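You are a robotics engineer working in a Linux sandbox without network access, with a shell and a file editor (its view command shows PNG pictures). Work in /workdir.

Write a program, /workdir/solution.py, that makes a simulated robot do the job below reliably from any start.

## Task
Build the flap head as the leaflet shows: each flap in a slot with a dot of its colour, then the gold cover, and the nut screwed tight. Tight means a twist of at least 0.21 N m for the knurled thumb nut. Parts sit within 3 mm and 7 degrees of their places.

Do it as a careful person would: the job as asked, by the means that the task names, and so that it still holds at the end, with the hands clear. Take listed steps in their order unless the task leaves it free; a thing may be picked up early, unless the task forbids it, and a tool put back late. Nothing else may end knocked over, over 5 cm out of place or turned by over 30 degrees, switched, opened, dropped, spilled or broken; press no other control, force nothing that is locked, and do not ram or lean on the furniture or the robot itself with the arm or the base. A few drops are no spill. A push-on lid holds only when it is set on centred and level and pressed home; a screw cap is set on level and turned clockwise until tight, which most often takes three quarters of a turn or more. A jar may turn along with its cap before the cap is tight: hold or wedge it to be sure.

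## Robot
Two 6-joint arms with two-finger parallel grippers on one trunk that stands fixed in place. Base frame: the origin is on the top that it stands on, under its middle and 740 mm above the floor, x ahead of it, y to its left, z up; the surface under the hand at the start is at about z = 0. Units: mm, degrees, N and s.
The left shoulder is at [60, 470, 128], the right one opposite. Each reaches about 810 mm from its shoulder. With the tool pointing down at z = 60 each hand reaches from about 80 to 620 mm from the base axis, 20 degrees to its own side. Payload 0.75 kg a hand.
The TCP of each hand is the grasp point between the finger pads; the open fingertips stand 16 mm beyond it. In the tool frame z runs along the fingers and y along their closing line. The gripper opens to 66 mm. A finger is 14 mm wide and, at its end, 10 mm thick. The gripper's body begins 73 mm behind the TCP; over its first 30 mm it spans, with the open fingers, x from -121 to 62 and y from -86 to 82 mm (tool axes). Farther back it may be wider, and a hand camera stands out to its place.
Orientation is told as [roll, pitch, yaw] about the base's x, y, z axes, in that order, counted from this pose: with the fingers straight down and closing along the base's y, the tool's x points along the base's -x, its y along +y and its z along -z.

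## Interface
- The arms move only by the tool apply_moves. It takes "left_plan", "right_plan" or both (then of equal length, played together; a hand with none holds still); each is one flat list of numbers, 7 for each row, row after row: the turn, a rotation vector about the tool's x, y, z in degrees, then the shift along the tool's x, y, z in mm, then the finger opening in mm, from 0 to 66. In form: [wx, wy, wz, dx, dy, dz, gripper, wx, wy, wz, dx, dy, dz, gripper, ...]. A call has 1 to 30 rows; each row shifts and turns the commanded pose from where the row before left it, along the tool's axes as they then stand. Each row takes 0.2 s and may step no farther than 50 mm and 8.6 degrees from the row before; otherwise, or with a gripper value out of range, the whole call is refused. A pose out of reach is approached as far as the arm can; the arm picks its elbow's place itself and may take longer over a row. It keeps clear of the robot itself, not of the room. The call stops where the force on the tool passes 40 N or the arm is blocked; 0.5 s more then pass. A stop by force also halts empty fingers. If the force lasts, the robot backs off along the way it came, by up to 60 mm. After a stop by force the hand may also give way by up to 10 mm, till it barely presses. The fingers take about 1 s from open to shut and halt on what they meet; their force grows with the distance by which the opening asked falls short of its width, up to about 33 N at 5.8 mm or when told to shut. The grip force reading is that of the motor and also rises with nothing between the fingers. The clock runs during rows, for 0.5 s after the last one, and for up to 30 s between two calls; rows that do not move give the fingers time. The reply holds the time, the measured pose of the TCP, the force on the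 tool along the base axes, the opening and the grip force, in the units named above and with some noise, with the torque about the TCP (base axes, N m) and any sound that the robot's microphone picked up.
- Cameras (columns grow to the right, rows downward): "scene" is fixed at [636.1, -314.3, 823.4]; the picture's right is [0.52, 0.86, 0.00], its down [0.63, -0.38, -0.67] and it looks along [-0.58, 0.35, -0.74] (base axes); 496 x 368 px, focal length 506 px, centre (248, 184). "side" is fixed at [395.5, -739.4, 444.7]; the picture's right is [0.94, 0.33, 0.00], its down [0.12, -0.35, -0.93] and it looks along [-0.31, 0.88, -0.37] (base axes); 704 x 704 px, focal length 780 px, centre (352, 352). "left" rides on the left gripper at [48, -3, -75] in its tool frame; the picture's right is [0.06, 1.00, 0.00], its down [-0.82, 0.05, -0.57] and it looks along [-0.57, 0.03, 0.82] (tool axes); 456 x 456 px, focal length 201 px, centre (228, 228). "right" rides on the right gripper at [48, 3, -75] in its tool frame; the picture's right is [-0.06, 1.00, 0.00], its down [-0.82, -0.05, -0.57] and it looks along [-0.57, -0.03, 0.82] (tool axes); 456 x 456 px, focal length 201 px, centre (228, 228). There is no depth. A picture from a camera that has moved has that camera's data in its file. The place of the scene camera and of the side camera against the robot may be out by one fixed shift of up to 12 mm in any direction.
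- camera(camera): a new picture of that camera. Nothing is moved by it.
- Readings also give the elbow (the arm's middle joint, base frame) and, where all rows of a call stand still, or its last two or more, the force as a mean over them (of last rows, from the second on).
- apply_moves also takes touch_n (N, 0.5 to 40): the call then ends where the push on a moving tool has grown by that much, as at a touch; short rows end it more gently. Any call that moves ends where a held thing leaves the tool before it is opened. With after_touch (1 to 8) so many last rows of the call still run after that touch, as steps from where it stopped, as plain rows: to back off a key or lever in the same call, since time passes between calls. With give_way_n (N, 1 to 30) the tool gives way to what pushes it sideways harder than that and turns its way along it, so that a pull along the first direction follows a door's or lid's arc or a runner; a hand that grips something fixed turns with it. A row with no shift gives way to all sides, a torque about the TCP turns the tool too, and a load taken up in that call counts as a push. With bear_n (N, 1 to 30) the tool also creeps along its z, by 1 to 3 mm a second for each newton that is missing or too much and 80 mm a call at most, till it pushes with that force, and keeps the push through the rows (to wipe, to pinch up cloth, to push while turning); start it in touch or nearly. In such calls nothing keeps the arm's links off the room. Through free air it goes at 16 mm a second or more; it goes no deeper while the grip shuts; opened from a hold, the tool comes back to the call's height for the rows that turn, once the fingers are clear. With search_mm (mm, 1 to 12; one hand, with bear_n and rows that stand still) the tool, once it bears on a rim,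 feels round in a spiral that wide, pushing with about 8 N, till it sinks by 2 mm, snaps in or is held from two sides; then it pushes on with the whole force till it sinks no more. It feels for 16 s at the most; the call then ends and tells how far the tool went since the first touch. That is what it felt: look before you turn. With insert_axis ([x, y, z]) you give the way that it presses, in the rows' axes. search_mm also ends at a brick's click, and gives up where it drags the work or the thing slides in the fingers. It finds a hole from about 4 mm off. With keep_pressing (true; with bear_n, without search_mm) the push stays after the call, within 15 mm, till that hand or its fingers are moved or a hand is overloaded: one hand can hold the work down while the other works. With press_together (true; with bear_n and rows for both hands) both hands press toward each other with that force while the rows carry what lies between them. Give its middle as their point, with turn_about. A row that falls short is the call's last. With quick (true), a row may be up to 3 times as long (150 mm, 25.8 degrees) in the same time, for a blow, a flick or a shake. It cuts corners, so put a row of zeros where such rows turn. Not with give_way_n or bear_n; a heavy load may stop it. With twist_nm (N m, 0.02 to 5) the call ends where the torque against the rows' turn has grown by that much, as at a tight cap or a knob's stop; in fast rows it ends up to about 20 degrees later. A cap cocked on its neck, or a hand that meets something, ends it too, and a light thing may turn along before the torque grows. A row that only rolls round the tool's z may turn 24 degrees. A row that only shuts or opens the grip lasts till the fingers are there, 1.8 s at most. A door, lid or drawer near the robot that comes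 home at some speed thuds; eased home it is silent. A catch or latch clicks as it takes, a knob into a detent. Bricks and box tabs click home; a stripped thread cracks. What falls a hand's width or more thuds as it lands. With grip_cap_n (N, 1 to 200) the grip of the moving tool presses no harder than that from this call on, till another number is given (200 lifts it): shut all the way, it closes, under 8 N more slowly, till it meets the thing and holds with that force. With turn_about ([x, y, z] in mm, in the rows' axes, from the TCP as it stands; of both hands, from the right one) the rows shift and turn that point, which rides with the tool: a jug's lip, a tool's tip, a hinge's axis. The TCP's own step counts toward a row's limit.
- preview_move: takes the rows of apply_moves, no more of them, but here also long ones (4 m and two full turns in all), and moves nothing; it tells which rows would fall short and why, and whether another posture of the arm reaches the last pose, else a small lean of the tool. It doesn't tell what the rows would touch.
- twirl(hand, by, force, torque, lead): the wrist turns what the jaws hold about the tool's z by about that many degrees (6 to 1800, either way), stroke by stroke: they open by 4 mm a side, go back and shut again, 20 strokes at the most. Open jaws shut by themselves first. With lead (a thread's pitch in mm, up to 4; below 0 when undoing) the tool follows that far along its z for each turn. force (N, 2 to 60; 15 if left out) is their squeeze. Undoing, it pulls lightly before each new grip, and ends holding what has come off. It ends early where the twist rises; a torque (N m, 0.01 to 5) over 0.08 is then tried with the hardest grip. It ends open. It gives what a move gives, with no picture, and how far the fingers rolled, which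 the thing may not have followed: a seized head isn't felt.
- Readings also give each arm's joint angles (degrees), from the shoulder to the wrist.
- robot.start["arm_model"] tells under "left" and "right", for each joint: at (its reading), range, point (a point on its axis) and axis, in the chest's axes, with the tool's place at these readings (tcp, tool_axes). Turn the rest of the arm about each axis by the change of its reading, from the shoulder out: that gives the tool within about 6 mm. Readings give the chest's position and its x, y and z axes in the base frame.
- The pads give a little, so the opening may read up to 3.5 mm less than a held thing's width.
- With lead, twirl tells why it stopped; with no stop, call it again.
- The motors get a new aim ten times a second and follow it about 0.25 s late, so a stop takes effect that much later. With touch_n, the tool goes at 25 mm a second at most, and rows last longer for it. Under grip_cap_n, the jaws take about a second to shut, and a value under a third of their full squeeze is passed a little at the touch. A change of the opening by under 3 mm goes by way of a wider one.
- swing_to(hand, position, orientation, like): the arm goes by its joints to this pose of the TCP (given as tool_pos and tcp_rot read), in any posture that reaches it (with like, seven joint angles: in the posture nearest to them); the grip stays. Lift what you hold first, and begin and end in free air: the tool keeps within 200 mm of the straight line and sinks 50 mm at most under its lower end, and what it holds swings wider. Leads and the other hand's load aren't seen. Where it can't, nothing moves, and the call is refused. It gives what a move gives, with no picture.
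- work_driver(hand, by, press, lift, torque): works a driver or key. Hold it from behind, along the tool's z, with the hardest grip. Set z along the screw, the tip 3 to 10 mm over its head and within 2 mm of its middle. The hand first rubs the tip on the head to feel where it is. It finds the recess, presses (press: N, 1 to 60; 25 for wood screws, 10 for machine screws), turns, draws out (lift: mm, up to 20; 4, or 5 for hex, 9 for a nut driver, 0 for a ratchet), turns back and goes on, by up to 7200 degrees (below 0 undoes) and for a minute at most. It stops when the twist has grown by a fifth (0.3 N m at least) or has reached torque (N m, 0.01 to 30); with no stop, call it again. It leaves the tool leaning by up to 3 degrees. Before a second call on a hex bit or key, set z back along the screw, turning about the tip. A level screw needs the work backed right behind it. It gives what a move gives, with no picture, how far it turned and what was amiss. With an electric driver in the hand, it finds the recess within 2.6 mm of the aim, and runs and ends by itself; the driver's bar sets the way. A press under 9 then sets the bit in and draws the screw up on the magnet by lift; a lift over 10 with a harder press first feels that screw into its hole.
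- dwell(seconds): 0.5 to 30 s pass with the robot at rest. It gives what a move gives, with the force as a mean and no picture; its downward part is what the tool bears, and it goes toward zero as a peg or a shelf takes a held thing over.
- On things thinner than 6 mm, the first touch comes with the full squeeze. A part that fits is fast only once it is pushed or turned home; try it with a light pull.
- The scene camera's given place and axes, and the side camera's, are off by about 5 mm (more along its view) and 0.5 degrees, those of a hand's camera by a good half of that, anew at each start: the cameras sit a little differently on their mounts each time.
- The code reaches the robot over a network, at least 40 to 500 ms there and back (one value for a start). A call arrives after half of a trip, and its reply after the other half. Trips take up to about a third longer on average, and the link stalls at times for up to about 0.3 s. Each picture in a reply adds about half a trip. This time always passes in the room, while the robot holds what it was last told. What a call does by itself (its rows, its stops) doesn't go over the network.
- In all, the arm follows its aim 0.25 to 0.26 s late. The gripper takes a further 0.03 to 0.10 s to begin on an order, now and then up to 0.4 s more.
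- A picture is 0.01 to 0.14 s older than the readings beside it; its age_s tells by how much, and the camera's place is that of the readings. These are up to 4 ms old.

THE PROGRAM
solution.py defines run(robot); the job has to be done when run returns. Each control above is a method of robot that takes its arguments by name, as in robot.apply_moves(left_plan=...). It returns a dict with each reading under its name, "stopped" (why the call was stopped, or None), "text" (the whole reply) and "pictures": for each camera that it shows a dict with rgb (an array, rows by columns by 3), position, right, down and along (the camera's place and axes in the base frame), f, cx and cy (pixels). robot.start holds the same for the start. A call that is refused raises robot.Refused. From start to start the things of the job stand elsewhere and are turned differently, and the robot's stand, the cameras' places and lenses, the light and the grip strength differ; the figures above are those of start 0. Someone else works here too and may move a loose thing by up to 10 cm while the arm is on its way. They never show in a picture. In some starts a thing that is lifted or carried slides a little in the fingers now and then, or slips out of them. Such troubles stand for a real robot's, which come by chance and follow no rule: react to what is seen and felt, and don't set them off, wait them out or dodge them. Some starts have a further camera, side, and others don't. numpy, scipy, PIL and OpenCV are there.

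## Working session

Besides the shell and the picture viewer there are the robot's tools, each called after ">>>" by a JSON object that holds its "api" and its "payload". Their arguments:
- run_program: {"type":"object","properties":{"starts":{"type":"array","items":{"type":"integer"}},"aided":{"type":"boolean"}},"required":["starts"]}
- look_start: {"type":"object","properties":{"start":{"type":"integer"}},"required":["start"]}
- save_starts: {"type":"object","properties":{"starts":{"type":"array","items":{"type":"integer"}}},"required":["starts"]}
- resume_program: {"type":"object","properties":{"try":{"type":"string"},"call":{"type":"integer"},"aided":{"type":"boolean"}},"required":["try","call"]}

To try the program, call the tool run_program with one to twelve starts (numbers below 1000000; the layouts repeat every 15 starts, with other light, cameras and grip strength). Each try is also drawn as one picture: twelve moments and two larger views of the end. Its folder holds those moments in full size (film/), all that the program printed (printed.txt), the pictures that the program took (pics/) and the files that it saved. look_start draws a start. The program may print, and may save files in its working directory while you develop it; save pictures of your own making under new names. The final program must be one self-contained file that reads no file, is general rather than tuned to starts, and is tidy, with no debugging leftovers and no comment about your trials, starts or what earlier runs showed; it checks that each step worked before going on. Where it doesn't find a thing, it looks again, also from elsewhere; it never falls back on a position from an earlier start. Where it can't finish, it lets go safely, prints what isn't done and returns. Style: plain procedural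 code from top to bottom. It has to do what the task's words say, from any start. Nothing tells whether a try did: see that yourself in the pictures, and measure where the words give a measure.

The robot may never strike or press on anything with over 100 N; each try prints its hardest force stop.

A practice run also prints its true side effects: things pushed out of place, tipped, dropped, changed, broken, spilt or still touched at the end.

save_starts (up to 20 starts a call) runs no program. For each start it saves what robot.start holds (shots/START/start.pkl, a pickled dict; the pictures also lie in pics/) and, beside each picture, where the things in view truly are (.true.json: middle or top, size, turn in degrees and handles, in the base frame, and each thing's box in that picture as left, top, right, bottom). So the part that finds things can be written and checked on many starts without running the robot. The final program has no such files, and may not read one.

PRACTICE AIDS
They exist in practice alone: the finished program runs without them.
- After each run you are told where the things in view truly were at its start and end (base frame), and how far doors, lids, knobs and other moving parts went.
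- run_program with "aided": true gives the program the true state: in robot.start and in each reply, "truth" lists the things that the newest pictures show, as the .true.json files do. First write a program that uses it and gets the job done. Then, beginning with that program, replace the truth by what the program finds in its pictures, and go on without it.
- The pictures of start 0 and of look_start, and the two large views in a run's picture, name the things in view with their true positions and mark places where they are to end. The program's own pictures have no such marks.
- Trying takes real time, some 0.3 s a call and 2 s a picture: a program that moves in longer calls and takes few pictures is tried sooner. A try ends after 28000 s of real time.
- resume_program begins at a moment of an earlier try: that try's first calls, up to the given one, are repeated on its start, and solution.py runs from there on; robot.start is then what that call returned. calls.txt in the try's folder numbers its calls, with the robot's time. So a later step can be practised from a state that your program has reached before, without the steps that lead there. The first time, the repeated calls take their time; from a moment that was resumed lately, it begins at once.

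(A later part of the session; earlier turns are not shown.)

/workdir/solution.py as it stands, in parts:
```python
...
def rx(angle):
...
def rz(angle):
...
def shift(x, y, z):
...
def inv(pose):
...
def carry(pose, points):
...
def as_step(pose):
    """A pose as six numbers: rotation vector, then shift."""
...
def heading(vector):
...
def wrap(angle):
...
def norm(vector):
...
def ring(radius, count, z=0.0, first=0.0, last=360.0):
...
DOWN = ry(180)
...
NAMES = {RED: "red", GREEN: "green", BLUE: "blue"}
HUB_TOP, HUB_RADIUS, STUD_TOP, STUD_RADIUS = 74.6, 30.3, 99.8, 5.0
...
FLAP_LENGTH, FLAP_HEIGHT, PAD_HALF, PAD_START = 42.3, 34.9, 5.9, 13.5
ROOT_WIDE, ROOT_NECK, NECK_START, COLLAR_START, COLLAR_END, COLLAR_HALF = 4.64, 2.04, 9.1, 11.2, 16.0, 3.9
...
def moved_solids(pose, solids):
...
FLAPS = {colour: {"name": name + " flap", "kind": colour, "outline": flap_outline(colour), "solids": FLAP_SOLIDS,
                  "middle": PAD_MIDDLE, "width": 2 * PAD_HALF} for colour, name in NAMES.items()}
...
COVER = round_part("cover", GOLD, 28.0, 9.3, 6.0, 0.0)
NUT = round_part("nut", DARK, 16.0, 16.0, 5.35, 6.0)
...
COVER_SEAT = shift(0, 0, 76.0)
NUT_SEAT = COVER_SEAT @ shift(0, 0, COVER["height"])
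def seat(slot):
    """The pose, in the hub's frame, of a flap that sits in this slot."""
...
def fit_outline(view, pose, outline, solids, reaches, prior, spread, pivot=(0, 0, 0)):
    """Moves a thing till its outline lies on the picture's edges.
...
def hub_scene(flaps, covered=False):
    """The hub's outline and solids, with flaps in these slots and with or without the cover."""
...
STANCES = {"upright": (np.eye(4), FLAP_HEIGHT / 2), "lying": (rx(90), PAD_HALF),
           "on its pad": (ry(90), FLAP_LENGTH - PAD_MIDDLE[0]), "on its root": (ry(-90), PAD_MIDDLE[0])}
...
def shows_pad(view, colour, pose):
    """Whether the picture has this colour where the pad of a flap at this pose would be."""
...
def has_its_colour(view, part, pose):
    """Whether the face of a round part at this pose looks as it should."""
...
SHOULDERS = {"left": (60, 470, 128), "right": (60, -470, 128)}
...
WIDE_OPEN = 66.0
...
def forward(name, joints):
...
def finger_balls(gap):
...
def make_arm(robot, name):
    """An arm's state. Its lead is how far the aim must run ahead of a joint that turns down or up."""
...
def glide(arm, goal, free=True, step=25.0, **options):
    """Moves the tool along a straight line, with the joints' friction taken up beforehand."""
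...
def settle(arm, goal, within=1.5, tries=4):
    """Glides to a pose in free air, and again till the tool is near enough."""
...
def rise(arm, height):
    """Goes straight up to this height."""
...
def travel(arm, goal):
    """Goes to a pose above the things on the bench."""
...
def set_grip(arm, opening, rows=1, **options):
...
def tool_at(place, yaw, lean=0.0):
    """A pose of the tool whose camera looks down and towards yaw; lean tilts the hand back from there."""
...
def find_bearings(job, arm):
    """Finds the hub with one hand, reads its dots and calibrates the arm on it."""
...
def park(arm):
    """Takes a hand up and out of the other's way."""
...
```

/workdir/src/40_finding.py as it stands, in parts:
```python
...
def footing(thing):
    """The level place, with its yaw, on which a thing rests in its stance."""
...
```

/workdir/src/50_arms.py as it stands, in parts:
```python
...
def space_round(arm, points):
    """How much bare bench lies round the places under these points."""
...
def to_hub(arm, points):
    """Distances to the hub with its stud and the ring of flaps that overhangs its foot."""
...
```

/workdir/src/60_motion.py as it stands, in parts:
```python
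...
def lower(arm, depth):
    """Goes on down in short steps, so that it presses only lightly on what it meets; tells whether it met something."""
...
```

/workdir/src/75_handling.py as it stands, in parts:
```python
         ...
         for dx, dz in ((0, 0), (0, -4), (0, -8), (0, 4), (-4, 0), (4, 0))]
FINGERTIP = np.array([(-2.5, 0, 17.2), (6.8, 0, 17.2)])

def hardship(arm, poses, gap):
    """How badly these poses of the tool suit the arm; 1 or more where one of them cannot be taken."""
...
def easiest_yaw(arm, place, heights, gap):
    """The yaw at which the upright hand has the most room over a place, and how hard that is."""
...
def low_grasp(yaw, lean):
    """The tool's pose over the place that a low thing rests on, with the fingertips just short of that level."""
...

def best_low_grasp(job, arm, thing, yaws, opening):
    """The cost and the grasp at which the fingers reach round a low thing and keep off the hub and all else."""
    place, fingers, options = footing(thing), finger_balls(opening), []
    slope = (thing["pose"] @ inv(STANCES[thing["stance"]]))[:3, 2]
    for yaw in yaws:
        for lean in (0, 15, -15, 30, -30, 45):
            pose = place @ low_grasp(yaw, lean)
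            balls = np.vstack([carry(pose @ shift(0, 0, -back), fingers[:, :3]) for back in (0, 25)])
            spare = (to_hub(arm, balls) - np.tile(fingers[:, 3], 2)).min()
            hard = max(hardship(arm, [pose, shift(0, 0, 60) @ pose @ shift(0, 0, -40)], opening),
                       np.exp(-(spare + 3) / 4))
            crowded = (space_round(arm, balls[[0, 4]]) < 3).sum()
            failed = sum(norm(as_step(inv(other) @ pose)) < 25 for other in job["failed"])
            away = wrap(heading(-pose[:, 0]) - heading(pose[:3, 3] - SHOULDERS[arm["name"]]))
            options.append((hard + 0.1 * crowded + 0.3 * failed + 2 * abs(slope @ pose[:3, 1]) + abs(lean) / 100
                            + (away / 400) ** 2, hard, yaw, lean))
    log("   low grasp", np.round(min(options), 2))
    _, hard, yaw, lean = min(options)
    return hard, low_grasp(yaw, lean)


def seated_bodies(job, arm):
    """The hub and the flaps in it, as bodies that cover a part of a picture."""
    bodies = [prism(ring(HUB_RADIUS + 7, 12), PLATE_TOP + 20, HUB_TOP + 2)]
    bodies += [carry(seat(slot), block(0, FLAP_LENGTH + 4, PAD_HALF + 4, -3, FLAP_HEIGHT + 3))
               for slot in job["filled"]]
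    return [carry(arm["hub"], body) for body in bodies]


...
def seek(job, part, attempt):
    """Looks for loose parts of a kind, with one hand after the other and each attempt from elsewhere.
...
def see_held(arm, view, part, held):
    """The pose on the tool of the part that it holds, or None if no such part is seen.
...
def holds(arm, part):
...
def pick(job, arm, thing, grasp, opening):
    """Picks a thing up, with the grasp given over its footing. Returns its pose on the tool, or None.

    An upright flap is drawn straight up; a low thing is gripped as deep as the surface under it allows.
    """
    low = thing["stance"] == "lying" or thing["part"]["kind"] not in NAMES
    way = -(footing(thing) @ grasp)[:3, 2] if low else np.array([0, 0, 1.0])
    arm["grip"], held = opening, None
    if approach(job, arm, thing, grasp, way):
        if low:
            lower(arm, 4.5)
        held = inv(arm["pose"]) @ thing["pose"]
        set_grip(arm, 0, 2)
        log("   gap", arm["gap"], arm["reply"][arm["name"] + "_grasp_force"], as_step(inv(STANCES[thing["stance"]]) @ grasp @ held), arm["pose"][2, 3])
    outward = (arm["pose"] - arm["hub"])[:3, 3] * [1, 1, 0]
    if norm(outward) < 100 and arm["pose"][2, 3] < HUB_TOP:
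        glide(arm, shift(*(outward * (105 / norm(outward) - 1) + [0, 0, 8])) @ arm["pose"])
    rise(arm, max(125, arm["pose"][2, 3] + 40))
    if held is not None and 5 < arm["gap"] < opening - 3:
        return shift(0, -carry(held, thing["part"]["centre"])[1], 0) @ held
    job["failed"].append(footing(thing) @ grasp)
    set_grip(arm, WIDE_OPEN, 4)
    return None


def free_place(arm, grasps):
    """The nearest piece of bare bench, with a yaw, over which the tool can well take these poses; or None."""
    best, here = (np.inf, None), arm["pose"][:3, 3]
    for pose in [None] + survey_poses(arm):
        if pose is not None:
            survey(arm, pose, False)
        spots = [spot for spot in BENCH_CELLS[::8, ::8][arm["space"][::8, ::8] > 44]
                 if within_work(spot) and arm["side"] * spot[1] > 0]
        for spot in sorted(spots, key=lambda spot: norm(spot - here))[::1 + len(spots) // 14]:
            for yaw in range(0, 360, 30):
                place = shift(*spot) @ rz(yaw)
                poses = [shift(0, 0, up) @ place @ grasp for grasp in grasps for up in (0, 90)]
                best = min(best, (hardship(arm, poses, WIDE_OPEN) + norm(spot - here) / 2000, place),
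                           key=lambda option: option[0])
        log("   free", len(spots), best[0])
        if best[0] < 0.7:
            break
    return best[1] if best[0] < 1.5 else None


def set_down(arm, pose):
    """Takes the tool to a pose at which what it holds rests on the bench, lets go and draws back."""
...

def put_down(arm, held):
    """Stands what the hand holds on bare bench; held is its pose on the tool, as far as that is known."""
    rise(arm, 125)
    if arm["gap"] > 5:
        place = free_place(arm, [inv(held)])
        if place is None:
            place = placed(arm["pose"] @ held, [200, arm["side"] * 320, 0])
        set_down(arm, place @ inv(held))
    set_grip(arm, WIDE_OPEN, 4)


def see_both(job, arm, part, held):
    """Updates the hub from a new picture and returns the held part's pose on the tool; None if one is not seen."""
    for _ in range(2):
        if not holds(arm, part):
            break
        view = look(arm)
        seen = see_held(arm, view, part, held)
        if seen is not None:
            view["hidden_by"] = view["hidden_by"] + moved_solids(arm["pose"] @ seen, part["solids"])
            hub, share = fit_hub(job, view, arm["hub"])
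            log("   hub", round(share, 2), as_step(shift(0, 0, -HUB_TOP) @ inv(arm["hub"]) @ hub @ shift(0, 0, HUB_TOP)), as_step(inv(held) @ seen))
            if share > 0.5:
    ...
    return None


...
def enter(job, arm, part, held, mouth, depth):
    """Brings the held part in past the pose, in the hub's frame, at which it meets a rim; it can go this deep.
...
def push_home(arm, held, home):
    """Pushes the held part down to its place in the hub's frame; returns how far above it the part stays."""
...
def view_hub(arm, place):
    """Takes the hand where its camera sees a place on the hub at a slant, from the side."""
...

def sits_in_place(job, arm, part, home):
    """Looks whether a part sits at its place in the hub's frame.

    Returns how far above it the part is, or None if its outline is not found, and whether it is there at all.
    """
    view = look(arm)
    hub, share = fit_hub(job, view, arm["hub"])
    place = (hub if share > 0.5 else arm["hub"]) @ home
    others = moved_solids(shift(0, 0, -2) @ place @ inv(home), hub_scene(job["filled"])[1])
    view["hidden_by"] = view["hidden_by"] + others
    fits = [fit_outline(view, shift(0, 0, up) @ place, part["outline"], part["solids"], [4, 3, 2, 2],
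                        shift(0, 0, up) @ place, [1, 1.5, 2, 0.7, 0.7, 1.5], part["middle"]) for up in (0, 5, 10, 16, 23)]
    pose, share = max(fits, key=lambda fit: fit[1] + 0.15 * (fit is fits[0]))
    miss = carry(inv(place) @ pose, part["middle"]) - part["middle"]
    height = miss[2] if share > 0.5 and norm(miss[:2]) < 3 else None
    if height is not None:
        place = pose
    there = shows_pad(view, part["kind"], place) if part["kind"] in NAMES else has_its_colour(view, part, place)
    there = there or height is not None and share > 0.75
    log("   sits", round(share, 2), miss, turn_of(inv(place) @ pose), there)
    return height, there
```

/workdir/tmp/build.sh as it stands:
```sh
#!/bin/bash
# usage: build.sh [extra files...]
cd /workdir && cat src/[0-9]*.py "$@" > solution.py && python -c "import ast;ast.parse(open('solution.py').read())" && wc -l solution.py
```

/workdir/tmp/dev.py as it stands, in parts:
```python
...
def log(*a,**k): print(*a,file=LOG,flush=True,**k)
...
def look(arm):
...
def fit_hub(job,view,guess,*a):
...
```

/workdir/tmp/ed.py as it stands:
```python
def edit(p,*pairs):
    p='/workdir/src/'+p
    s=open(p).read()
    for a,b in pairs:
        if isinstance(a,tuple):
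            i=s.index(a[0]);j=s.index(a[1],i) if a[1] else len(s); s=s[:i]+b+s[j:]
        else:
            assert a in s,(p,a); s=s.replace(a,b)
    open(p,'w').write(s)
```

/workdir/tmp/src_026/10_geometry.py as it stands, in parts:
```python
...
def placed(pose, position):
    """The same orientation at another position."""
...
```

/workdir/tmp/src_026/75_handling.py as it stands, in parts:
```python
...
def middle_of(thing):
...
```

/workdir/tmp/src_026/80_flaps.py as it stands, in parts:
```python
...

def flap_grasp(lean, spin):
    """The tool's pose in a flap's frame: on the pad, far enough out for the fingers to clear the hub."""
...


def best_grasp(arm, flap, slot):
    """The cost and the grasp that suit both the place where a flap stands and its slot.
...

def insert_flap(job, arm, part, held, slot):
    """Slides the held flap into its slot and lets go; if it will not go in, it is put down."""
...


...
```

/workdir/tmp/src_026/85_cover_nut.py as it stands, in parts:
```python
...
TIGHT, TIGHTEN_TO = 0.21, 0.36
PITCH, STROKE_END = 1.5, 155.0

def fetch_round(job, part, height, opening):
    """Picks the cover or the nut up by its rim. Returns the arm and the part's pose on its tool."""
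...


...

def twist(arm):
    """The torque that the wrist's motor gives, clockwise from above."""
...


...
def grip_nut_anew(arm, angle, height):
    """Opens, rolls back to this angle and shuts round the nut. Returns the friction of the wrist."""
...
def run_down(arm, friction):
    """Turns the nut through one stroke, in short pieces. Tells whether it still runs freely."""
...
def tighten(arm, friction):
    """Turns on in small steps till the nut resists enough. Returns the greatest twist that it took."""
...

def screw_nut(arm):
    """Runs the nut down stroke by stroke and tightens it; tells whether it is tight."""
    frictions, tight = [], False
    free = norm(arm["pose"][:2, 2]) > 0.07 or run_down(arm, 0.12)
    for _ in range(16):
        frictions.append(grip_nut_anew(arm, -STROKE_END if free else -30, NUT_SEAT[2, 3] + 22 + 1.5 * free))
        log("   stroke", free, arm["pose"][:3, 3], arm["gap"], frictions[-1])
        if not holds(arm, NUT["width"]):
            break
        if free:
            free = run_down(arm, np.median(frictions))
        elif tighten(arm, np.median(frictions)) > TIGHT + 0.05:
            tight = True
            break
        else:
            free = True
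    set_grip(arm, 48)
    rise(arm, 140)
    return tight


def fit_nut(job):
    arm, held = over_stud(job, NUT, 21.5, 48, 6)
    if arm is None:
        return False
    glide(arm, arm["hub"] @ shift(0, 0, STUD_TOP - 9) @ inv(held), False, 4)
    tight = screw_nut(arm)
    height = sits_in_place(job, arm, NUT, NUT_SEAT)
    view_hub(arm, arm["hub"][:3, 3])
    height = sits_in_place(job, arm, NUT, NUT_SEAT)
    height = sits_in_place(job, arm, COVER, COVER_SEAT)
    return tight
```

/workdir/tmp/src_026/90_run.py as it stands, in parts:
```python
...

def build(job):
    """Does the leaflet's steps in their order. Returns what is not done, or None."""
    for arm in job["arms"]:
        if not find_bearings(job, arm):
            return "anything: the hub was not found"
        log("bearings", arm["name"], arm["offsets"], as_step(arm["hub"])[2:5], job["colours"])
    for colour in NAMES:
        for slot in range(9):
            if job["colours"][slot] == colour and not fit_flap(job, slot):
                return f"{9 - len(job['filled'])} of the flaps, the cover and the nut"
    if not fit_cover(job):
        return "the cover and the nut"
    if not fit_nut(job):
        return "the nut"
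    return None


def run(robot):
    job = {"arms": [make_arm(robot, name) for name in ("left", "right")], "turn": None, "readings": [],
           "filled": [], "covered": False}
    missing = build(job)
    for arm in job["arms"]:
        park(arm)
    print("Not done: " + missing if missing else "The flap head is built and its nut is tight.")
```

```bash
cd /workdir/tmp; cat > e.py <<'EOF'
from ed import edit
edit('75_handling.py',
 (('def sits_in_place',None),'''def sits_in_place(job, arm, part, home):
    """Looks whether a part sits at its place in the hub's frame.

    Returns how far above it the part is, or None if its outline is not found, and whether it is there at all.
    """
    view = look(arm)
    hub, share = fit_hub(job, view, arm["hub"])
    hub = hub if share > 0.5 else arm["hub"]
    place = hub @ home
    view["hidden_by"] = view["hidden_by"] + moved_solids(shift(0, 0, -2) @ hub, hub_scene(job["filled"])[1])
    fits = [fit_outline(view, shift(0, 0, up) @ place, part["outline"], part["solids"], [4, 3, 2, 2],
                        shift(0, 0, up) @ place, [1, 1.5, 2, 0.7, 0.7, 1.5], part["middle"])
            for up in (0, 5, 10, 16, 23)]
    pose, share = max(fits, key=lambda fit: fit[1] + 0.15 * (fit is fits[0]))
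    miss = carry(inv(place) @ pose, part["middle"]) - part["middle"]
    height = miss[2] if share > 0.5 and norm(miss[:2]) < 3 else None
    if height is not None:
        place = pose
    there = shows_pad(view, part["kind"], place) if part["kind"] in NAMES else has_its_colour(view, part, place)
    log("   sits", round(share, 2), miss, there)
    return height, there or height is not None and share > 0.75


def check_seat(job, arm, part, home):
    """Whether a part is at its place at all, and whether it is right down; in doubt it is also seen from the side."""
    height, there = sits_in_place(job, arm, part, home)
    if not there or height is None or height > 2.5:
        view_hub(arm, carry(arm["hub"] @ home, part["middle"]))
        height, there_too = sits_in_place(job, arm, part, home)
        there = there or there_too
    return there, there and height is not None and height < 2.5


def press_down(arm, spot):
    """Presses with the shut fingers on a spot of the work, from up to 20 mm above where it belongs."""
    log("PRESS")
    spot = spot + [0, 0, FINGERTIP[0, 2]]
    yaw = easiest_yaw(arm, spot, (spot[2], 150), 0)[0]
    arm["grip"] = 0.0
    travel(arm, tool_at(spot + [0, 0, 50], yaw))
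    settle(arm, tool_at(spot + [0, 0, 30], yaw))
    glide(arm, tool_at(spot - [0, 0, 5], yaw), False, 5, touch_n=20)
    rise(arm, 135)
    set_grip(arm, WIDE_OPEN, 4)


def is_seated(job, arm, part, home, spots):
    """Tells whether a part is at its place; where it is not seen to be right down, it is pressed at these spots."""
    there, down = check_seat(job, arm, part, home)
    for spot in spots:
        if there and not down:
            press_down(arm, carry(arm["hub"] @ home, spot))
            there, down = check_seat(job, arm, part, home)
    return there
'''),
 ('''def free_place(arm, grasps):''','''def check_hold(arm, part, held):
    """The pose on the tool of a part that was just lifted, or None; what is not seen as that part is put down."""
    if held is None:
        return None
    seen = see_held(arm, look(arm), part, held) if holds(arm, part) else None
    log("   held", None if seen is None else as_step(inv(held) @ seen), arm["gap"])
    if seen is None:
        put_down(arm, held)
    return seen


def free_place(arm, grasps):'''),
)
edit('80_flaps.py',
 (('def insert_flap',None),'''def stand_up(job, arm, flap):
    """Turns a lying flap upright: gripped by its ends with the hand leaning back, set down leaning forward.

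    Where there is no room for that grip, the flap is only taken to a free place.
    """
    turning = [low_grasp(yaw, 48) for yaw in (90, -90)]
    hard, grasp = min(((low_hardship(arm, footing(flap) @ grasp, END_GRIP), grasp) for grasp in turning),
                      key=lambda option: option[0])
    cramped = hard > 1 or has_failed(job, footing(flap) @ grasp)
    if cramped:
        hard, grasp = best_low_grasp(job, arm, flap, (90, -90), END_GRIP)
    log("STAND UP", middle_of(flap), hard, cramped)
    held = pick(job, arm, flap, grasp, END_GRIP) if hard < 3 else None
    if held is None:
        return
    if cramped:
        put_down(arm, held @ inv(STANCES["lying"]), turning[:1])
    else:
        upright = held @ shift(0, 0, FLAP_HEIGHT) @ rx(180) if held[2, 2] > 0 else held
        put_down(arm, upright @ shift(FLAP_LENGTH / 2, 0, 0), [shift(-FLAP_LENGTH / 2, 0, 0) @ flap_grasp(10, 0)])


def fetch_flap(job, arm, flaps, slot):
    """Picks up the standing flap that is easiest to take to a slot. Returns its pose on the tool, or None."""
    options = []
    for flap in flaps:
        if flap["stance"] == "upright":
            cost, grasp = best_grasp(arm, footing(flap), slot)
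            options.append((cost - flap["score"] + 0.3 * has_failed(job, footing(flap) @ grasp), flap, grasp))
    if not options:
        stand_up(job, arm, flaps[0])
        return None
    cost, flap, grasp = min(options, key=lambda option: option[0])
    log("SLOT", slot, flap["part"]["name"], middle_of(flap), "cost", round(cost + flap["score"], 2), as_step(inv(DOWN) @ grasp)[:3])
    return check_hold(arm, flap["part"], pick(job, arm, flap, grasp, 32))


def insert_flap(job, arm, part, held, slot):
    """Slides the held flap into its slot and lets go. If it will not go in, it is put down: then False."""
    mouth = shift(0, 0, FLAP_HEIGHT) @ seat(slot)
    spun = inv(held)[0, 0] > 0
    travel(arm, arm["hub"] @ mouth @ shift(-55 * spun, 0, 35 + 10 * spun) @ inv(held))
    held, entered = enter(job, arm, part, held, mouth, FLAP_HEIGHT)
    if holds(arm, part) and (not entered or push_home(arm, held, seat(slot)) > 18):
        put_down(arm, held)
        return False
    set_grip(arm, 21, 2)
    rise(arm, 125)
    set_grip(arm, WIDE_OPEN)
    return True


def fit_flap(job, slot):
    """Fills a slot with a flap of its dot's colour; tells whether that worked."""
    part = FLAPS[job["colours"][slot]]
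    for attempt in range(ATTEMPTS):
        arm, flaps = seek(job, part, attempt)
        if not flaps:
            break
        held = fetch_flap(job, arm, flaps, slot)
        if held is None or not insert_flap(job, arm, part, held, slot):
            continue
        if is_seated(job, arm, part, seat(slot), [(NECK_START, 0, FLAP_HEIGHT)] * 2):
            job["filled"].append(slot)
            return True
    return False
'''),
 ('def flap_grasp(lean','''END_GRIP = 58.0  # the opening for a flap that is gripped by its ends


def flap_grasp(lean'''))
edit('75_handling.py',
 ('FINGERTIP = np','ATTEMPTS = 10\nFINGERTIP = np'),
 (('def best_low_grasp','def seated_bodies'),'''def low_hardship(arm, pose, opening):
    """How hard it is to bring the open fingers down to this pose along their own line, past the hub."""
    fingers = finger_balls(opening)
    spare = min((to_hub(arm, carry(pose @ shift(0, 0, -back), fingers[:, :3])) - fingers[:, 3]).min()
                for back in (0, 25))
    return max(hardship(arm, [pose, shift(0, 0, 60) @ pose @ shift(0, 0, -40)], opening), np.exp(-(spare + 3) / 4))


def has_failed(job, pose):
    """How often a pick from about this pose of the tool came to nothing."""
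    return sum(norm(as_step(inv(other) @ pose)) < 25 for other in job["failed"])


def best_low_grasp(job, arm, thing, yaws, opening):
    """The hardship and the grasp at which the fingers reach round a low thing and keep off the hub and all else."""
    slope, options = (thing["pose"] @ inv(STANCES[thing["stance"]]))[:3, 2], []
    for yaw in yaws:
        for lean in (0, 15, -15, 30, -30, 45):
            pose = footing(thing) @ low_grasp(yaw, lean)
            hard = low_hardship(arm, pose, opening)
            crowded = (space_round(arm, carry(pose, finger_balls(opening)[[0, 4], :3])) < 3).sum()
            away = wrap(heading(-pose[:, 0]) - heading(pose[:3, 3] - SHOULDERS[arm["name"]]))
            options.append((hard + 0.1 * crowded + 0.3 * has_failed(job, pose) + 2 * abs(slope @ pose[:3, 1])
                            + abs(lean) / 100 + (away / 400) ** 2, hard, yaw, lean))
    log("   low grasp", np.round(min(options), 2))
    _, hard, yaw, lean = min(options)
    return hard, low_grasp(yaw, lean)


'''),
 (('def put_down','def see_both'),'''def put_down(arm, held, later=()):
    """Sets what the hand holds on bare bench, where these later grasps suit too.

    Held is its footing's pose on the tool, as far as that is known.
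    """
    rise(arm, 125)
    if arm["gap"] > 5:
        place = free_place(arm, [inv(held), *later])
        if place is None:
            place = shift(200, arm["side"] * 320, 0) @ rz(heading((arm["pose"] @ held)[:, 0]))
        set_down(arm, place @ inv(held))
    set_grip(arm, WIDE_OPEN, 4)


'''))
edit('85_cover_nut.py',
 (('def fetch_round','def twist'),'''def sits_firmly(part, held):
    """Whether a round part lies level in the fingers, and deep enough in them to be carried."""
    return held[2, 2] < -0.985 and carry(inv(held), FINGERTIP)[:, 2].min() < part["height"] - 6.3


def fetch_round(job, arm, thing, opening):
    """Picks the cover or the nut up by its rim. Returns its pose on the tool, or None.

    If it has slid in the fingers, or could only be taken at a slant, it is set down to be taken anew.
    """
    part = thing["part"]
    hard, grasp = best_low_grasp(job, arm, thing, range(0, 360, 15), opening)
    log("FETCH", part["name"], middle_of(thing), "cost", round(hard, 2))
    held = pick(job, arm, thing, grasp, opening) if hard < 3 else None
    if held is None:
        return None
    held = check_hold(arm, part, held @ rz(heading(-inv(held)[:, 0])))
    if held is None or sits_firmly(part, held):
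        return held
    place = footing(thing) @ rz(heading(-grasp[:, 0]))
    if grasp[2, 2] < -0.99 and place[2, 3] < 4 and to_hub(arm, place[None, :3, 3])[0] > 60:
        set_down(arm, place @ inv(held))
    else:
        put_down(arm, held)
    return None


def over_stud(job, arm, part, held, depth):
    """Sets the held cover or nut on the stud's tip. If it will not go on, it is put down: then None.

    Returns its pose on the tool as if it were not turned on the hub.
    """
    yaw = easiest_yaw(arm, arm["hub"][:3, 3], (95, 160), WIDE_OPEN)[0]
    turned = rz(yaw - heading(arm["hub"][:, 0]))
    mouth = shift(0, 0, STUD_TOP) @ turned
    travel(arm, arm["hub"] @ mouth @ shift(part["width"] / 2 + 8, 0, 28) @ inv(held))
    held, entered = enter(job, arm, part, held, mouth, depth)
    if holds(arm, part) and not entered:
        put_down(arm, held)
        return None
    return held @ inv(turned)


def fit_cover(job):
    """Lays the cover over the stud on the flaps; tells whether that worked."""
    for attempt in range(ATTEMPTS):
        arm, covers = seek(job, COVER, attempt)
        if not covers:
            break
        held = fetch_round(job, arm, covers[0], WIDE_OPEN)
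        if held is not None:
            held = over_stud(job, arm, COVER, held, STUD_TOP - COVER_SEAT[2, 3])
        if held is None:
            continue
        if holds(arm, COVER):
            push_home(arm, held, COVER_SEAT)
        set_grip(arm, WIDE_OPEN, 4)
        rise(arm, 135)
        if is_seated({**job, "covered": True}, arm, COVER, COVER_SEAT, ring(18, 2, COVER["height"])):
            job["covered"] = True
            break
    return job["covered"]


'''),
 (('def screw_nut',None),'''def screw_nut(arm):
    """Runs the nut down stroke by stroke and tightens it; tells whether it is tight."""
    frictions, free, tight = [], True, False
    for _ in range(16):
        frictions.append(grip_nut_anew(arm, -STROKE_END if free else -30, NUT_SEAT[2, 3] + 22 + 1.5 * free))
        log("   stroke", free, arm["pose"][:3, 3], arm["gap"], frictions[-1])
        if not holds(arm, NUT):
            break
        if free:
            free = run_down(arm, np.median(frictions))
        elif tighten(arm, np.median(frictions)) > TIGHT + 0.05:
            tight = True
            break
        else:
            free = True
    set_grip(arm, 48)
    rise(arm, 140)
    return tight


def start_nut(arm, held):
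    """Presses the held nut lightly on the stud and, if the tool is upright, turns it into the thread."""
    glide(arm, arm["hub"] @ shift(0, 0, STUD_TOP - 9) @ inv(held), False, 4)
    if norm(arm["pose"][:2, 2]) < 0.07:
        run_down(arm, 0.12)


def fit_nut(job):
    """Screws the nut down on the cover; tells whether it is tight there."""
    there = False
    for attempt in range(ATTEMPTS):
        if not there:
            arm, nuts = seek(job, NUT, attempt)
            if not nuts:
                break
            held = fetch_round(job, arm, nuts[0], 48)
            if held is not None:
                held = over_stud(job, arm, NUT, held, 6)
            if held is None:
                continue
            if holds(arm, NUT):
                start_nut(arm, held)
        tight = (there or holds(arm, NUT)) and screw_nut(arm)
        set_grip(arm, WIDE_OPEN, 4)
        rise(arm, 140)
        there, down = check_seat(job, arm, NUT, NUT_SEAT)
        if tight and down:
            job["tight"] = True
            break
    return job["tight"]
'''))
edit('90_run.py',
 (('def build',None),'''def build(job):
    """Does the leaflet's steps in their order, and stops at one that does not work."""
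    for arm in job["arms"]:
        if not find_bearings(job, arm):
            print("The hub was not found.")
            return
        log("bearings", arm["name"], arm["offsets"], as_step(arm["hub"])[2:5], job["colours"])
    for colour in NAMES:
        for slot in range(9):
            if job["colours"][slot] == colour and not fit_flap(job, slot):
                return
    if fit_cover(job):
        fit_nut(job)


def run(robot):
    job = {"arms": [make_arm(robot, name) for name in ("left", "right")], "turn": None, "readings": [],
           "failed": [], "filled": [], "covered": False, "tight": False}
    try:
        build(job)
    except robot.Refused as refusal:
        print("A move was refused:", refusal)
    for arm in job["arms"]:
        if arm["grip"] == 0:
            put_down(arm, inv(tool_at((0, 0, 22), 0)))
        park(arm)
    missing = [name for name, done in ((f"{9 - len(job['filled'])} of the flaps", len(job["filled"]) == 9),
                                       ("the cover", job["covered"]), ("the nut", job["tight"])) if not done]
    print("Not done: " + ", ".join(missing) + "." if missing else "The flap head is built and its nut is tight.")
'''))
EOF
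python e.py; cd ..; tmp/build.sh tmp/dev.py; python -m pyflakes solution.py 2>&1 | head
```

```text
1854 solution.py
python3.13: No module named pyflakes
```

>>> {"api": "run_program", "payload": {"starts": [24,45,55]}}

```text
start 24: the program ran to its end; ended at 1302 s after 640 calls; force stops 0; side effects: none; picture: runs/027_start24/film.png
truly, at the start (base frame, mm): red abrasive flap middle [91.0, -163.0, 26.0], turned 159.0 degrees; green abrasive flap middle [135.0, -229.0, 26.0], turned 159.0 degrees; blue abrasive flap middle [32.0, -140.0, 26.0], turned 159.0 degrees; red abrasive flap middle [168.0, -143.0, 26.0], turned 159.0 degrees; green abrasive flap middle [108.0, -120.0, 26.0], turned 159.0 degrees; blue abrasive flap middle [75.0, -206.0, 26.0], turned 159.0 degrees; red abrasive flap middle [15.0, -183.0, 26.0], turned 159.0 degrees; green abrasive flap middle [48.0, -97.0, 26.0], turned 159.0 degrees; blue abrasive flap middle [151.0, -186.0, 26.0], turned 159.0 degrees; gold cover disc middle [106.0, 297.0, 5.0], turned 73.0 degrees; knurled thumb nut middle [68.0, 224.0, 8.0], turned 120.0 degrees; new element middle [165.0, -580.0, 15.0], turned 90.0 degrees; cream flap holder middle [92.0, -163.0, 8.0], turned 69.0 degrees; sample clevis pin middle [105.0, 680.0, 38.0], turned 110.0 degrees; black pin block middle [105.0, 680.0, 9.0], turned 86.0 degrees
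truly, at the end (base frame, mm): red abrasive flap middle [83.0, 33.0, 57.0], turned -120.0 degrees; green abrasive flap middle [138.0, 98.0, 57.0], turned 40.0 degrees; blue abrasive flap middle [64.0, 55.0, 57.0], turned -160.0 degrees; red abrasive flap middle [148.0, 70.0, 57.0], turned 0.0 degrees; green abrasive flap middle [64.0, 85.0, 58.0], turned 160.0 degrees; blue abrasive flap middle [138.0, 42.0, 57.0], turned -40.0 degrees; red abrasive flap middle [83.0, 108.0, 58.0], turned 120.0 degrees; green abrasive flap middle [112.0, 27.0, 57.0], turned -80.0 degrees; blue abrasive flap middle [113.0, 113.0, 58.0], turned 80.0 degrees; gold cover disc middle [105.0, 70.0, 81.0], turned 66.0 degrees; knurled thumb nut middle [105.0, 70.0, 93.0], turned 99.0 degrees; new element middle [165.0, -580.0, 15.0], turned 90.0 degrees; sample clevis pin middle [105.0, 680.0, 38.0], turned 110.0 degrees; cream flap holder middle [91.0, -166.0, 8.0], turned 69.0 degrees; black pin block middle [105.0, 680.0, 9.0], turned 86.0 degrees; clear filter bowl middle [135.0, -780.0, 92.0], turned 90.0 degrees
The flap head is built and its nut is tight.

start 45: the program ran to its end; ended at 1248 s after 652 calls; force stops 0; side effects: none; picture: runs/027_start45/film.png
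truly, at the start (base frame, mm): red abrasive flap middle [70.0, -176.0, 26.0], turned -175.0 degrees; green abrasive flap middle [137.0, -217.0, 26.0], turned -175.0 degrees; blue abrasive flap middle [6.0, -181.0, 26.0], turned -175.0 degrees; red abrasive flap middle [130.0, -125.0, 26.0], turned -175.0 degrees; green abrasive flap middle [66.0, -130.0, 26.0], turned -175.0 degrees; blue abrasive flap middle [73.0, -222.0, 26.0], turned -175.0 degrees; red abrasive flap middle [10.0, -227.0, 26.0], turned -175.0 degrees; green abrasive flap middle [2.0, -135.0, 26.0], turned -175.0 degrees; blue abrasive flap middle [134.0, -171.0, 26.0], turned -175.0 degrees; gold cover disc middle [174.0, 181.0, 5.0], turned 63.0 degrees; knurled thumb nut middle [56.0, 106.0, 8.0], turned 79.0 degrees; sample clevis pin middle [155.0, 630.0, 38.0], turned 110.0 degrees; black pin block middle [155.0, 630.0, 9.0], turned 86.0 degrees; cream flap holder middle [70.0, -176.0, 8.0], turned 95.0 degrees
truly, at the end (base frame, mm): red abrasive flap middle [133.0, 58.0, 57.0], turned 120.0 degrees; green abrasive flap middle [188.0, 48.0, 57.0], turned 40.0 degrees; blue abrasive flap middle [114.0, 5.0, 57.0], turned -160.0 degrees; red abrasive flap middle [133.0, -17.0, 57.0], turned -120.0 degrees; green abrasive flap middle [114.0, 35.0, 57.0], turned 160.0 degrees; blue abrasive flap middle [163.0, 63.0, 57.0], turned 80.0 degrees; red abrasive flap middle [198.0, 20.0, 57.0], turned 0.0 degrees; green abrasive flap middle [162.0, -23.0, 57.0], turned -80.0 degrees; blue abrasive flap middle [188.0, -8.0, 57.0], turned -40.0 degrees; gold cover disc middle [156.0, 20.0, 81.0], turned 45.0 degrees; knurled thumb nut middle [155.0, 20.0, 93.0], turned 107.0 degrees; new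 element middle [215.0, -630.0, 15.0], turned 90.0 degrees; sample clevis pin middle [155.0, 630.0, 38.0], turned 110.0 degrees; black pin block middle [155.0, 630.0, 9.0], turned 86.0 degrees; cream flap holder middle [70.0, -177.0, 8.0], turned 95.0 degrees
The flap head is built and its nut is tight.

start 55: the program ran to its end; ended at 1172 s after 600 calls; force stops 1, the hardest at 40 N; side effects: none; picture: runs/027_start55/film.png
truly, at the start (base frame, mm): red abrasive flap middle [76.0, -174.0, 26.0], turned -164.0 degrees; green abrasive flap middle [150.0, -201.0, 26.0], turned -164.0 degrees; blue abrasive flap middle [15.0, -192.0, 26.0], turned -164.0 degrees; red abrasive flap middle [125.0, -113.0, 26.0], turned -164.0 degrees; green abrasive flap middle [64.0, -130.0, 26.0], turned -164.0 degrees; blue abrasive flap middle [89.0, -218.0, 26.0], turned -164.0 degrees; red abrasive flap middle [27.0, -236.0, 26.0], turned -164.0 degrees; green abrasive flap middle [2.0, -147.0, 26.0], turned -164.0 degrees; blue abrasive flap middle [138.0, -157.0, 26.0], turned -164.0 degrees; gold cover disc middle [82.0, 301.0, 5.0], turned 118.0 degrees; knurled thumb nut middle [41.0, 171.0, 8.0], turned 96.0 degrees; new element middle [165.0, -580.0, 15.0], turned 90.0 degrees; sample clevis pin middle [105.0, 680.0, 38.0], turned 110.0 degrees
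truly, at the end (base frame, mm): red abrasive flap middle [148.0, 70.0, 57.0], turned 0.0 degrees; green abrasive flap middle [138.0, 98.0, 57.0], turned 40.0 degrees; blue abrasive flap middle [113.0, 113.0, 58.0], turned 80.0 degrees; red abrasive flap middle [83.0, 33.0, 57.0], turned -120.0 degrees; green abrasive flap middle [64.0, 85.0, 57.0], turned 160.0 degrees; blue abrasive flap middle [64.0, 55.0, 57.0], turned -160.0 degrees; red abrasive flap middle [83.0, 107.0, 57.0], turned 120.0 degrees; green abrasive flap middle [113.0, 27.0, 57.0], turned -80.0 degrees; blue abrasive flap middle [138.0, 42.0, 57.0], turned -40.0 degrees; gold cover disc middle [106.0, 70.0, 81.0], turned 106.0 degrees; knurled thumb nut middle [105.0, 70.0, 93.0], turned 54.0 degrees; new element middle [165.0, -580.0, 15.0], turned 90.0 degrees; sample clevis pin middle [105.0, 680.0, 38.0], turned 110.0 degrees; cream flap holder middle [75.0, -168.0, 8.0], turned 106.0 degrees; black pin block middle [105.0, 680.0, 9.0], turned 86.0 degrees; clear filter bowl middle [135.0, -780.0, 92.0], turned 90.0 degrees
The flap head is built and its nut is tight.
```

```bash
cd /workdir; python tmp/r.py 027 500 | grep -v -E "^   S[0-9] c=[0-9.]+: v+ L (H[0-9.]* )+ok( -)*$"; for d in runs/027_*; do echo == $d; grep -A22 "FETCH cover" $d/log.txt | sed 's/ *\[view [0-9]* t=[0-9]*\]//' | grep -E "FETCH|lower|gap|held|PUT|fix" | head -24; done
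```

```text
== 027_start24 grip 33.1 plain 5
   S3 c=0.05: vvvv L slid#23[-0.12,-2.69,0.0,1.07,-0.05,-3.89] L rim[-0.6,0.98,-1.07] vvv L H ok
   S4 c=0.05: slid#47[-0.03,-3.39,-0.09,1.52,0.03,-5.84] vvvv L H3.95 H ok
   S2 c=0.06: vvvvv L L rim[-0.37,-0.24,-1.87] vv L [it sank and bears again,or ] L H ok
   S8 c=0.02: v L H ok - - - |low grasp [  0.02   0.   270.     0.  ]
   Fcover c=0.0: vvv L H ok |low grasp [  0.01   0.01 270.     0.  ]
   Fnut c=0.01: vv L TIGHT0.14 ok
== 027_start45 grip 29.5 plain 7
   S4 c=0.02: slid#45[0.18,-2.4,0.04,0.24,0.04,-3.78] vvvvv L L rim[-1.12,0.55,-0.85] vvvvv L H ok
   S2 c=0.03: slid#62[-0.08,-1.75,0.07,0.6,-0.22,-3.47] vv L H ok
   S8 c=0.02: vvvvv L H ok - - |low grasp [  0.01   0.   300.     0.  ]
   Fcover c=0.0: vvvv L H ok |low grasp [  0.03   0.03 285.     0.  ]
   Fnut c=0.03: vvvv L slid#98[0.05,5.86,0.01,-1.5,-0.03,0.62] L rim[-0.39,0.62,0.14] vv L [it sank and bears again,or ] L |OFF CENTRE ok
== 027_start55 grip 32.9 plain 9
   S2 c=0.06: slid#61[-0.16,-2.15,0.08,0.79,-0.18,-4.16] vvvv L H4.77 H H ok
   S8 c=0.02: vvv L H ok - - - |low grasp [  0.01   0.   255.     0.  ]
   Fcover c=0.0: [the force on the tool passed] vvvv L H ok |low grasp [  0.07   0.07 270.     0.  ]
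== runs/027_start24
FETCH cover [113.2  294.25   4.81] cost 0.0
      lower 2.2 [-0.14 -0.19 -1.73] 3.1
      lower 4.5 [ 0.04 -0.61 -2.65] 9.7
   gap 54.8 32.6 [-0.83  0.7   0.15  0.4   0.54  3.38] 15.88683809687953
   held [ 0.04 -0.3   0.02 -0.22 -0.05  0.1 ] 54.8
      lower 2.4 [-0.   -0.14 -2.7 ] 2.0
      lower 4.7 [ 0.21 -0.23 -4.3 ] 3.3
      lower 7.1 [ 0.02  0.26 -7.22] 3.0
      lower 9.5 [ 0.41  0.35 -9.81] 2.8
      lower 11.8 [  0.25   0.47 -11.61] 3.4
      lower 14.2 [  0.54   0.47 -13.89] 2.5
== runs/027_start45
FETCH cover [172.12 181.57   4.08] cost 0.0
      lower 2.2 [ 0.77 -1.61 -0.17] -0.5
      lower 4.5 [ 1.12 -2.32 -0.61] 0.9
   gap 54.9 28.7 [ 0.14 -0.11  0.12 -1.78  3.43  1.13] 17.80446994583329
   held [-0.08 -0.27  0.    0.21 -0.03  0.07] 54.9
      lower 2.3 [ 0.28  0.69 -2.03] 1.0
      lower 4.6 [ 0.37  0.11 -3.02] 2.0
      lower 7.0 [ 0.07  0.71 -5.42] 3.0
      lower 9.3 [ 0.35  0.7  -7.1 ] 1.5
      lower 11.6 [ 0.32  0.57 -9.71] 1.3
      lower 13.9 [  0.11   0.66 -11.8 ] 2.3
      lower 16.2 [ -0.01   0.92 -14.01] 2.4
== runs/027_start55
FETCH cover [ 72.68 296.64   6.85] cost 0.0
      lower 2.2 [-0.03  0.2  -3.03] 2.5
      lower 4.5 [ 0.1  -0.3  -4.12] 13.7
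   fix aim after: stopped in row 1 (left hand): the force on the tool passed its limit at 40 N (the readings are from after the stop); the commanded pose is now the measured one
   gap 60.0 0.1 [-0.71  0.96 -0.2   0.5   0.97  3.28] 16.462132912618983
   held [-0.23 -1.33  0.04 -0.17 -0.18 -0.22] 53.0
      lower 2.3 [ 0.2  -0.48 -1.41] 2.4
      lower 4.6 [ 0.4  -0.74 -4.12] 2.2
      lower 6.9 [ 0.53 -1.47 -6.81] 2.5
      lower 9.2 [ 0.34 -0.23 -8.78] 3.7
      lower 11.6 [  0.65  -0.14 -11.09] 2.4
      lower 13.9 [  0.28  -0.21 -13.69] 3.5
```

```bash
cd /workdir; tail -n 30 tmp/x5.py tmp/x6.py tmp/x7.py | cut -c1-220; head -5 runs/027_start24/calls.txt | cut -c1-200; ls runs/027_start24 | head
```

```text
==> tmp/x5.py <==
        t['pose']=t['pose']@rz(yaw-heading(t['pose'][:,0]))
        print(part['name'],t['pose'][:3,3],t['score'],yaw)
        held=pick(arm,t,tool_at((0,0,z),0),opening,part['width'])
        if held is not None: return held
def run(robot):
    arms={n:make_arm(robot,n) for n in ('left','right')}
    job={'arms':arms,'filled':[],'turn':None,'readings':[]}
    arm=arms['left']
    try:
        print(find_bearings(job,arm),arm['offsets'],as_step(arm['hub']),job['colours'])
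        yaw=round_yaw(arm,arm['hub'][:3,3],(95,160),66)-heading(arm['hub'][:,0])
        mouth=shift(0,0,STUD_TOP)@rz(yaw)
        held=fetch(job,arm,COVER,19.5,66)
        travel(arm,arm['hub']@mouth@shift(35,0,28)@inv(held))
        held=see_both(job,arm,COVER,held)
        held=enter(job,arm,COVER,held,mouth)
        print(push_home(arm,held,shift(0,0,HUB_TOP)@rz(yaw)))
        set_grip(arm,66,2);rise(arm,150);look(arm)
        held=fetch(job,arm,NUT,22,48)
        travel(arm,arm['hub']@mouth@shift(25,0,28)@inv(held))
        held=see_both(job,arm,NUT,held)
        settle(arm, arm["hub"] @ shift(0, 0, 14) @ mouth @ inv(held), 2.5)
        held=see_both(job,arm,NUT,held)
        fix=np.zeros(3)
        for k in range(3):
            land(arm, shift(*fix) @ arm["hub"] @ shift(0, 0, -6.5) @ mouth @ inv(held), 17)
            miss=offset(arm,held,mouth);print('land',miss,arm['reply']['left_ft_force'],arm['reply']['text'].split('clock')[0]);fix[:2]-=.7*miss[:2]
            look(arm)
            if miss[2]<-2.5: break
    finally: dump()

==> tmp/x6.py <==
def run(robot):
    arm={"robot": robot, "name": 'left', "side": 1, "offsets": np.array([0,.29,.25,1.48,1.49,-.08]),
           "grip": 0, "hub": shift(155,21,0), "floor": 45.0, "aim_known": False,
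           "lead": np.array([[-0.3, -1.9, -0.8, -0.1, -0.3, -0.3], [0.3, -0.5, -0.2, 0.1, 0.1, 0.3]])}
    note(arm,robot.start); lose_aim(arm); fix_aim(arm)
    def show(tag): r=arm['reply'];print(tag,r['clock'],arm['pose'][:3,3],'F',r['left_ft_force'],'T',r['left_ft_torque'],'gap',r['left_finger_gap'],'q6',round(arm['joints'][5],1),round(arm['aim'][5],1),(r['stopped'] or ''
    show('start')
    def aim(z,q6,way=None):
        j=joints_for(arm,tool_at((155.3,20.5,z),-76)); j=j+arm['lead'].mean(0); j[5]=q6; return j
    glide(arm,tool_at((155.3,20.5,112),-76),False);show('down')
    a=arm['aim'].copy();a[5]=160;play(arm,[a],1);show('turn')
    for k in range(9):
        glide(arm,shift(0,0,1)@arm['pose'],False) if k==0 else None
        set_grip(arm,48)
        if not arm['aim_known']: fix_aim(arm)
        play(arm,[aim(109.5,arm['aim'][5]),aim(109.5,-160)],1);show('back')
        set_grip(arm,0)
        if k<5:
            ok=play(arm,[aim(108.5,160)],1,twist_nm=.15);show('turn')
        else:
            for q in range(-140,161,20):
                ok=play(arm,[arm['aim']+(aim(108.5,q)-arm['aim'])*i/5 for i in range(1,6)],0,twist_nm=.15);show(' slow')
                if not ok: break
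        if not ok: break
    for k in range(10):
        a=arm['aim'].copy();a[5]+=1.5;play(arm,[a],3);show('  more')
        if arm['reply']['left_ft_torque'][2]>0.45: break
    print(arm['reply']['text'][-400:])
    set_grip(arm,48);rise(arm,150)
    robot.camera(camera='left')

==> tmp/x7.py <==

def run(robot):
    arm={"robot": robot, "name": 'left', "side": 1, "offsets": np.array([0,.29,.25,1.48,1.49,-.08]),
           "grip": 0, "hub": shift(155,21,0), "floor": 45.0, "aim_known": False,
           "lead": np.array([[-0.3, -1.9, -0.8, -0.1, -0.3, -0.3], [0.3, -0.5, -0.2, 0.1, 0.1, 0.3]])}
    note(arm,robot.start); lose_aim(arm)
    def show(tag): r=arm['reply'];print(tag,r['clock'],arm['pose'][:3,3],'T',r['left_ft_torque'][2],'gap',r['left_finger_gap'],r['left_grasp_force'],'q6',round(arm['joints'][5],1),round(arm['aim'][5],1),[t for t in r['te
    set_grip(arm,48);fix_aim(arm)
    yaw=heading(-arm['pose'][:,0])
    settle(arm,tool_at((155.3,20.5,106.5),yaw));show('down')
    set_grip(arm,0);show('shut')
    for k in range(20):
        a=arm['aim'].copy();a[5]+=3;play(arm,[a],2);show('  more')
        if arm['reply']['left_ft_torque'][2]>1.6: break
    set_grip(arm,48);rise(arm,150)
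1 1.4 s swing_to
2 4.8 s apply_moves
3 6.2 s dwell
4 6.6 s camera
5 9.6 s apply_moves
calls.txt
film
film.png
log.txt
pics
printed.txt
solution.py
views.pkl
```

```bash
cd /workdir/tmp; cat > e.py <<'EOF'
from ed import edit
edit('75_handling.py',
 ('''        if low:
            lower(arm, 4.5)
''','''        if low and lower(arm, 4.5):
            glide(arm, shift(0, 0, 0.6) @ arm["pose"], False)
'''),
 ('''        set_grip(arm, 0, 2)
        log("   gap"''','''        if not set_grip(arm, 0, 2):
            set_grip(arm, 0, 2)
        log("   gap"'''))
EOF
python e.py
cat > x8.py <<'EOF'

# forced drops, for practice only
DROPS={'flap':[1,4,7],'cover':[0,1],'nut':[0]}
COUNT={'flap':0,'cover':0,'nut':0}
RNG=[None]
def maybe_drop(arm,kind,target):
    if RNG[0] is None: RNG[0]=np.random.default_rng(int(abs(arm['robot'].start['left_tool_pos'][0]*10+arm['hub'][0,3]*1000)))
    n=COUNT[kind];COUNT[kind]+=1
    if n not in DROPS[kind]: return
    f=RNG[0].uniform(0,1.0)
    p=arm['pose'][:3,3]+f*(target-arm['pose'][:3,3]);p[2]=arm['pose'][2,3]+f*18
    travel(arm,placed(arm['pose'],p))
    log('DROP',kind,round(f,2),arm['pose'][:3,3])
    set_grip(arm,WIDE_OPEN if kind!='flap' else 25,3);set_grip(arm,0,3)
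_insert_flap=insert_flap
def insert_flap(job,arm,part,held,slot):
    maybe_drop(arm,'flap',carry(arm['hub']@seat(slot),[30,0,0]))
    return _insert_flap(job,arm,part,held,slot)
_over_stud=over_stud
def over_stud(job,arm,part,held,depth):
    maybe_drop(arm,part['name'],arm['hub'][:3,3]+(arm['pose'][:3,3]-arm['hub'][:3,3])/norm(arm['pose'][:2,3]-arm['hub'][:2,3])*35)
    return _over_stud(job,arm,part,held,depth)
EOF
cd ..; tmp/build.sh tmp/dev.py tmp/x8.py
```

```text
1877 solution.py
```

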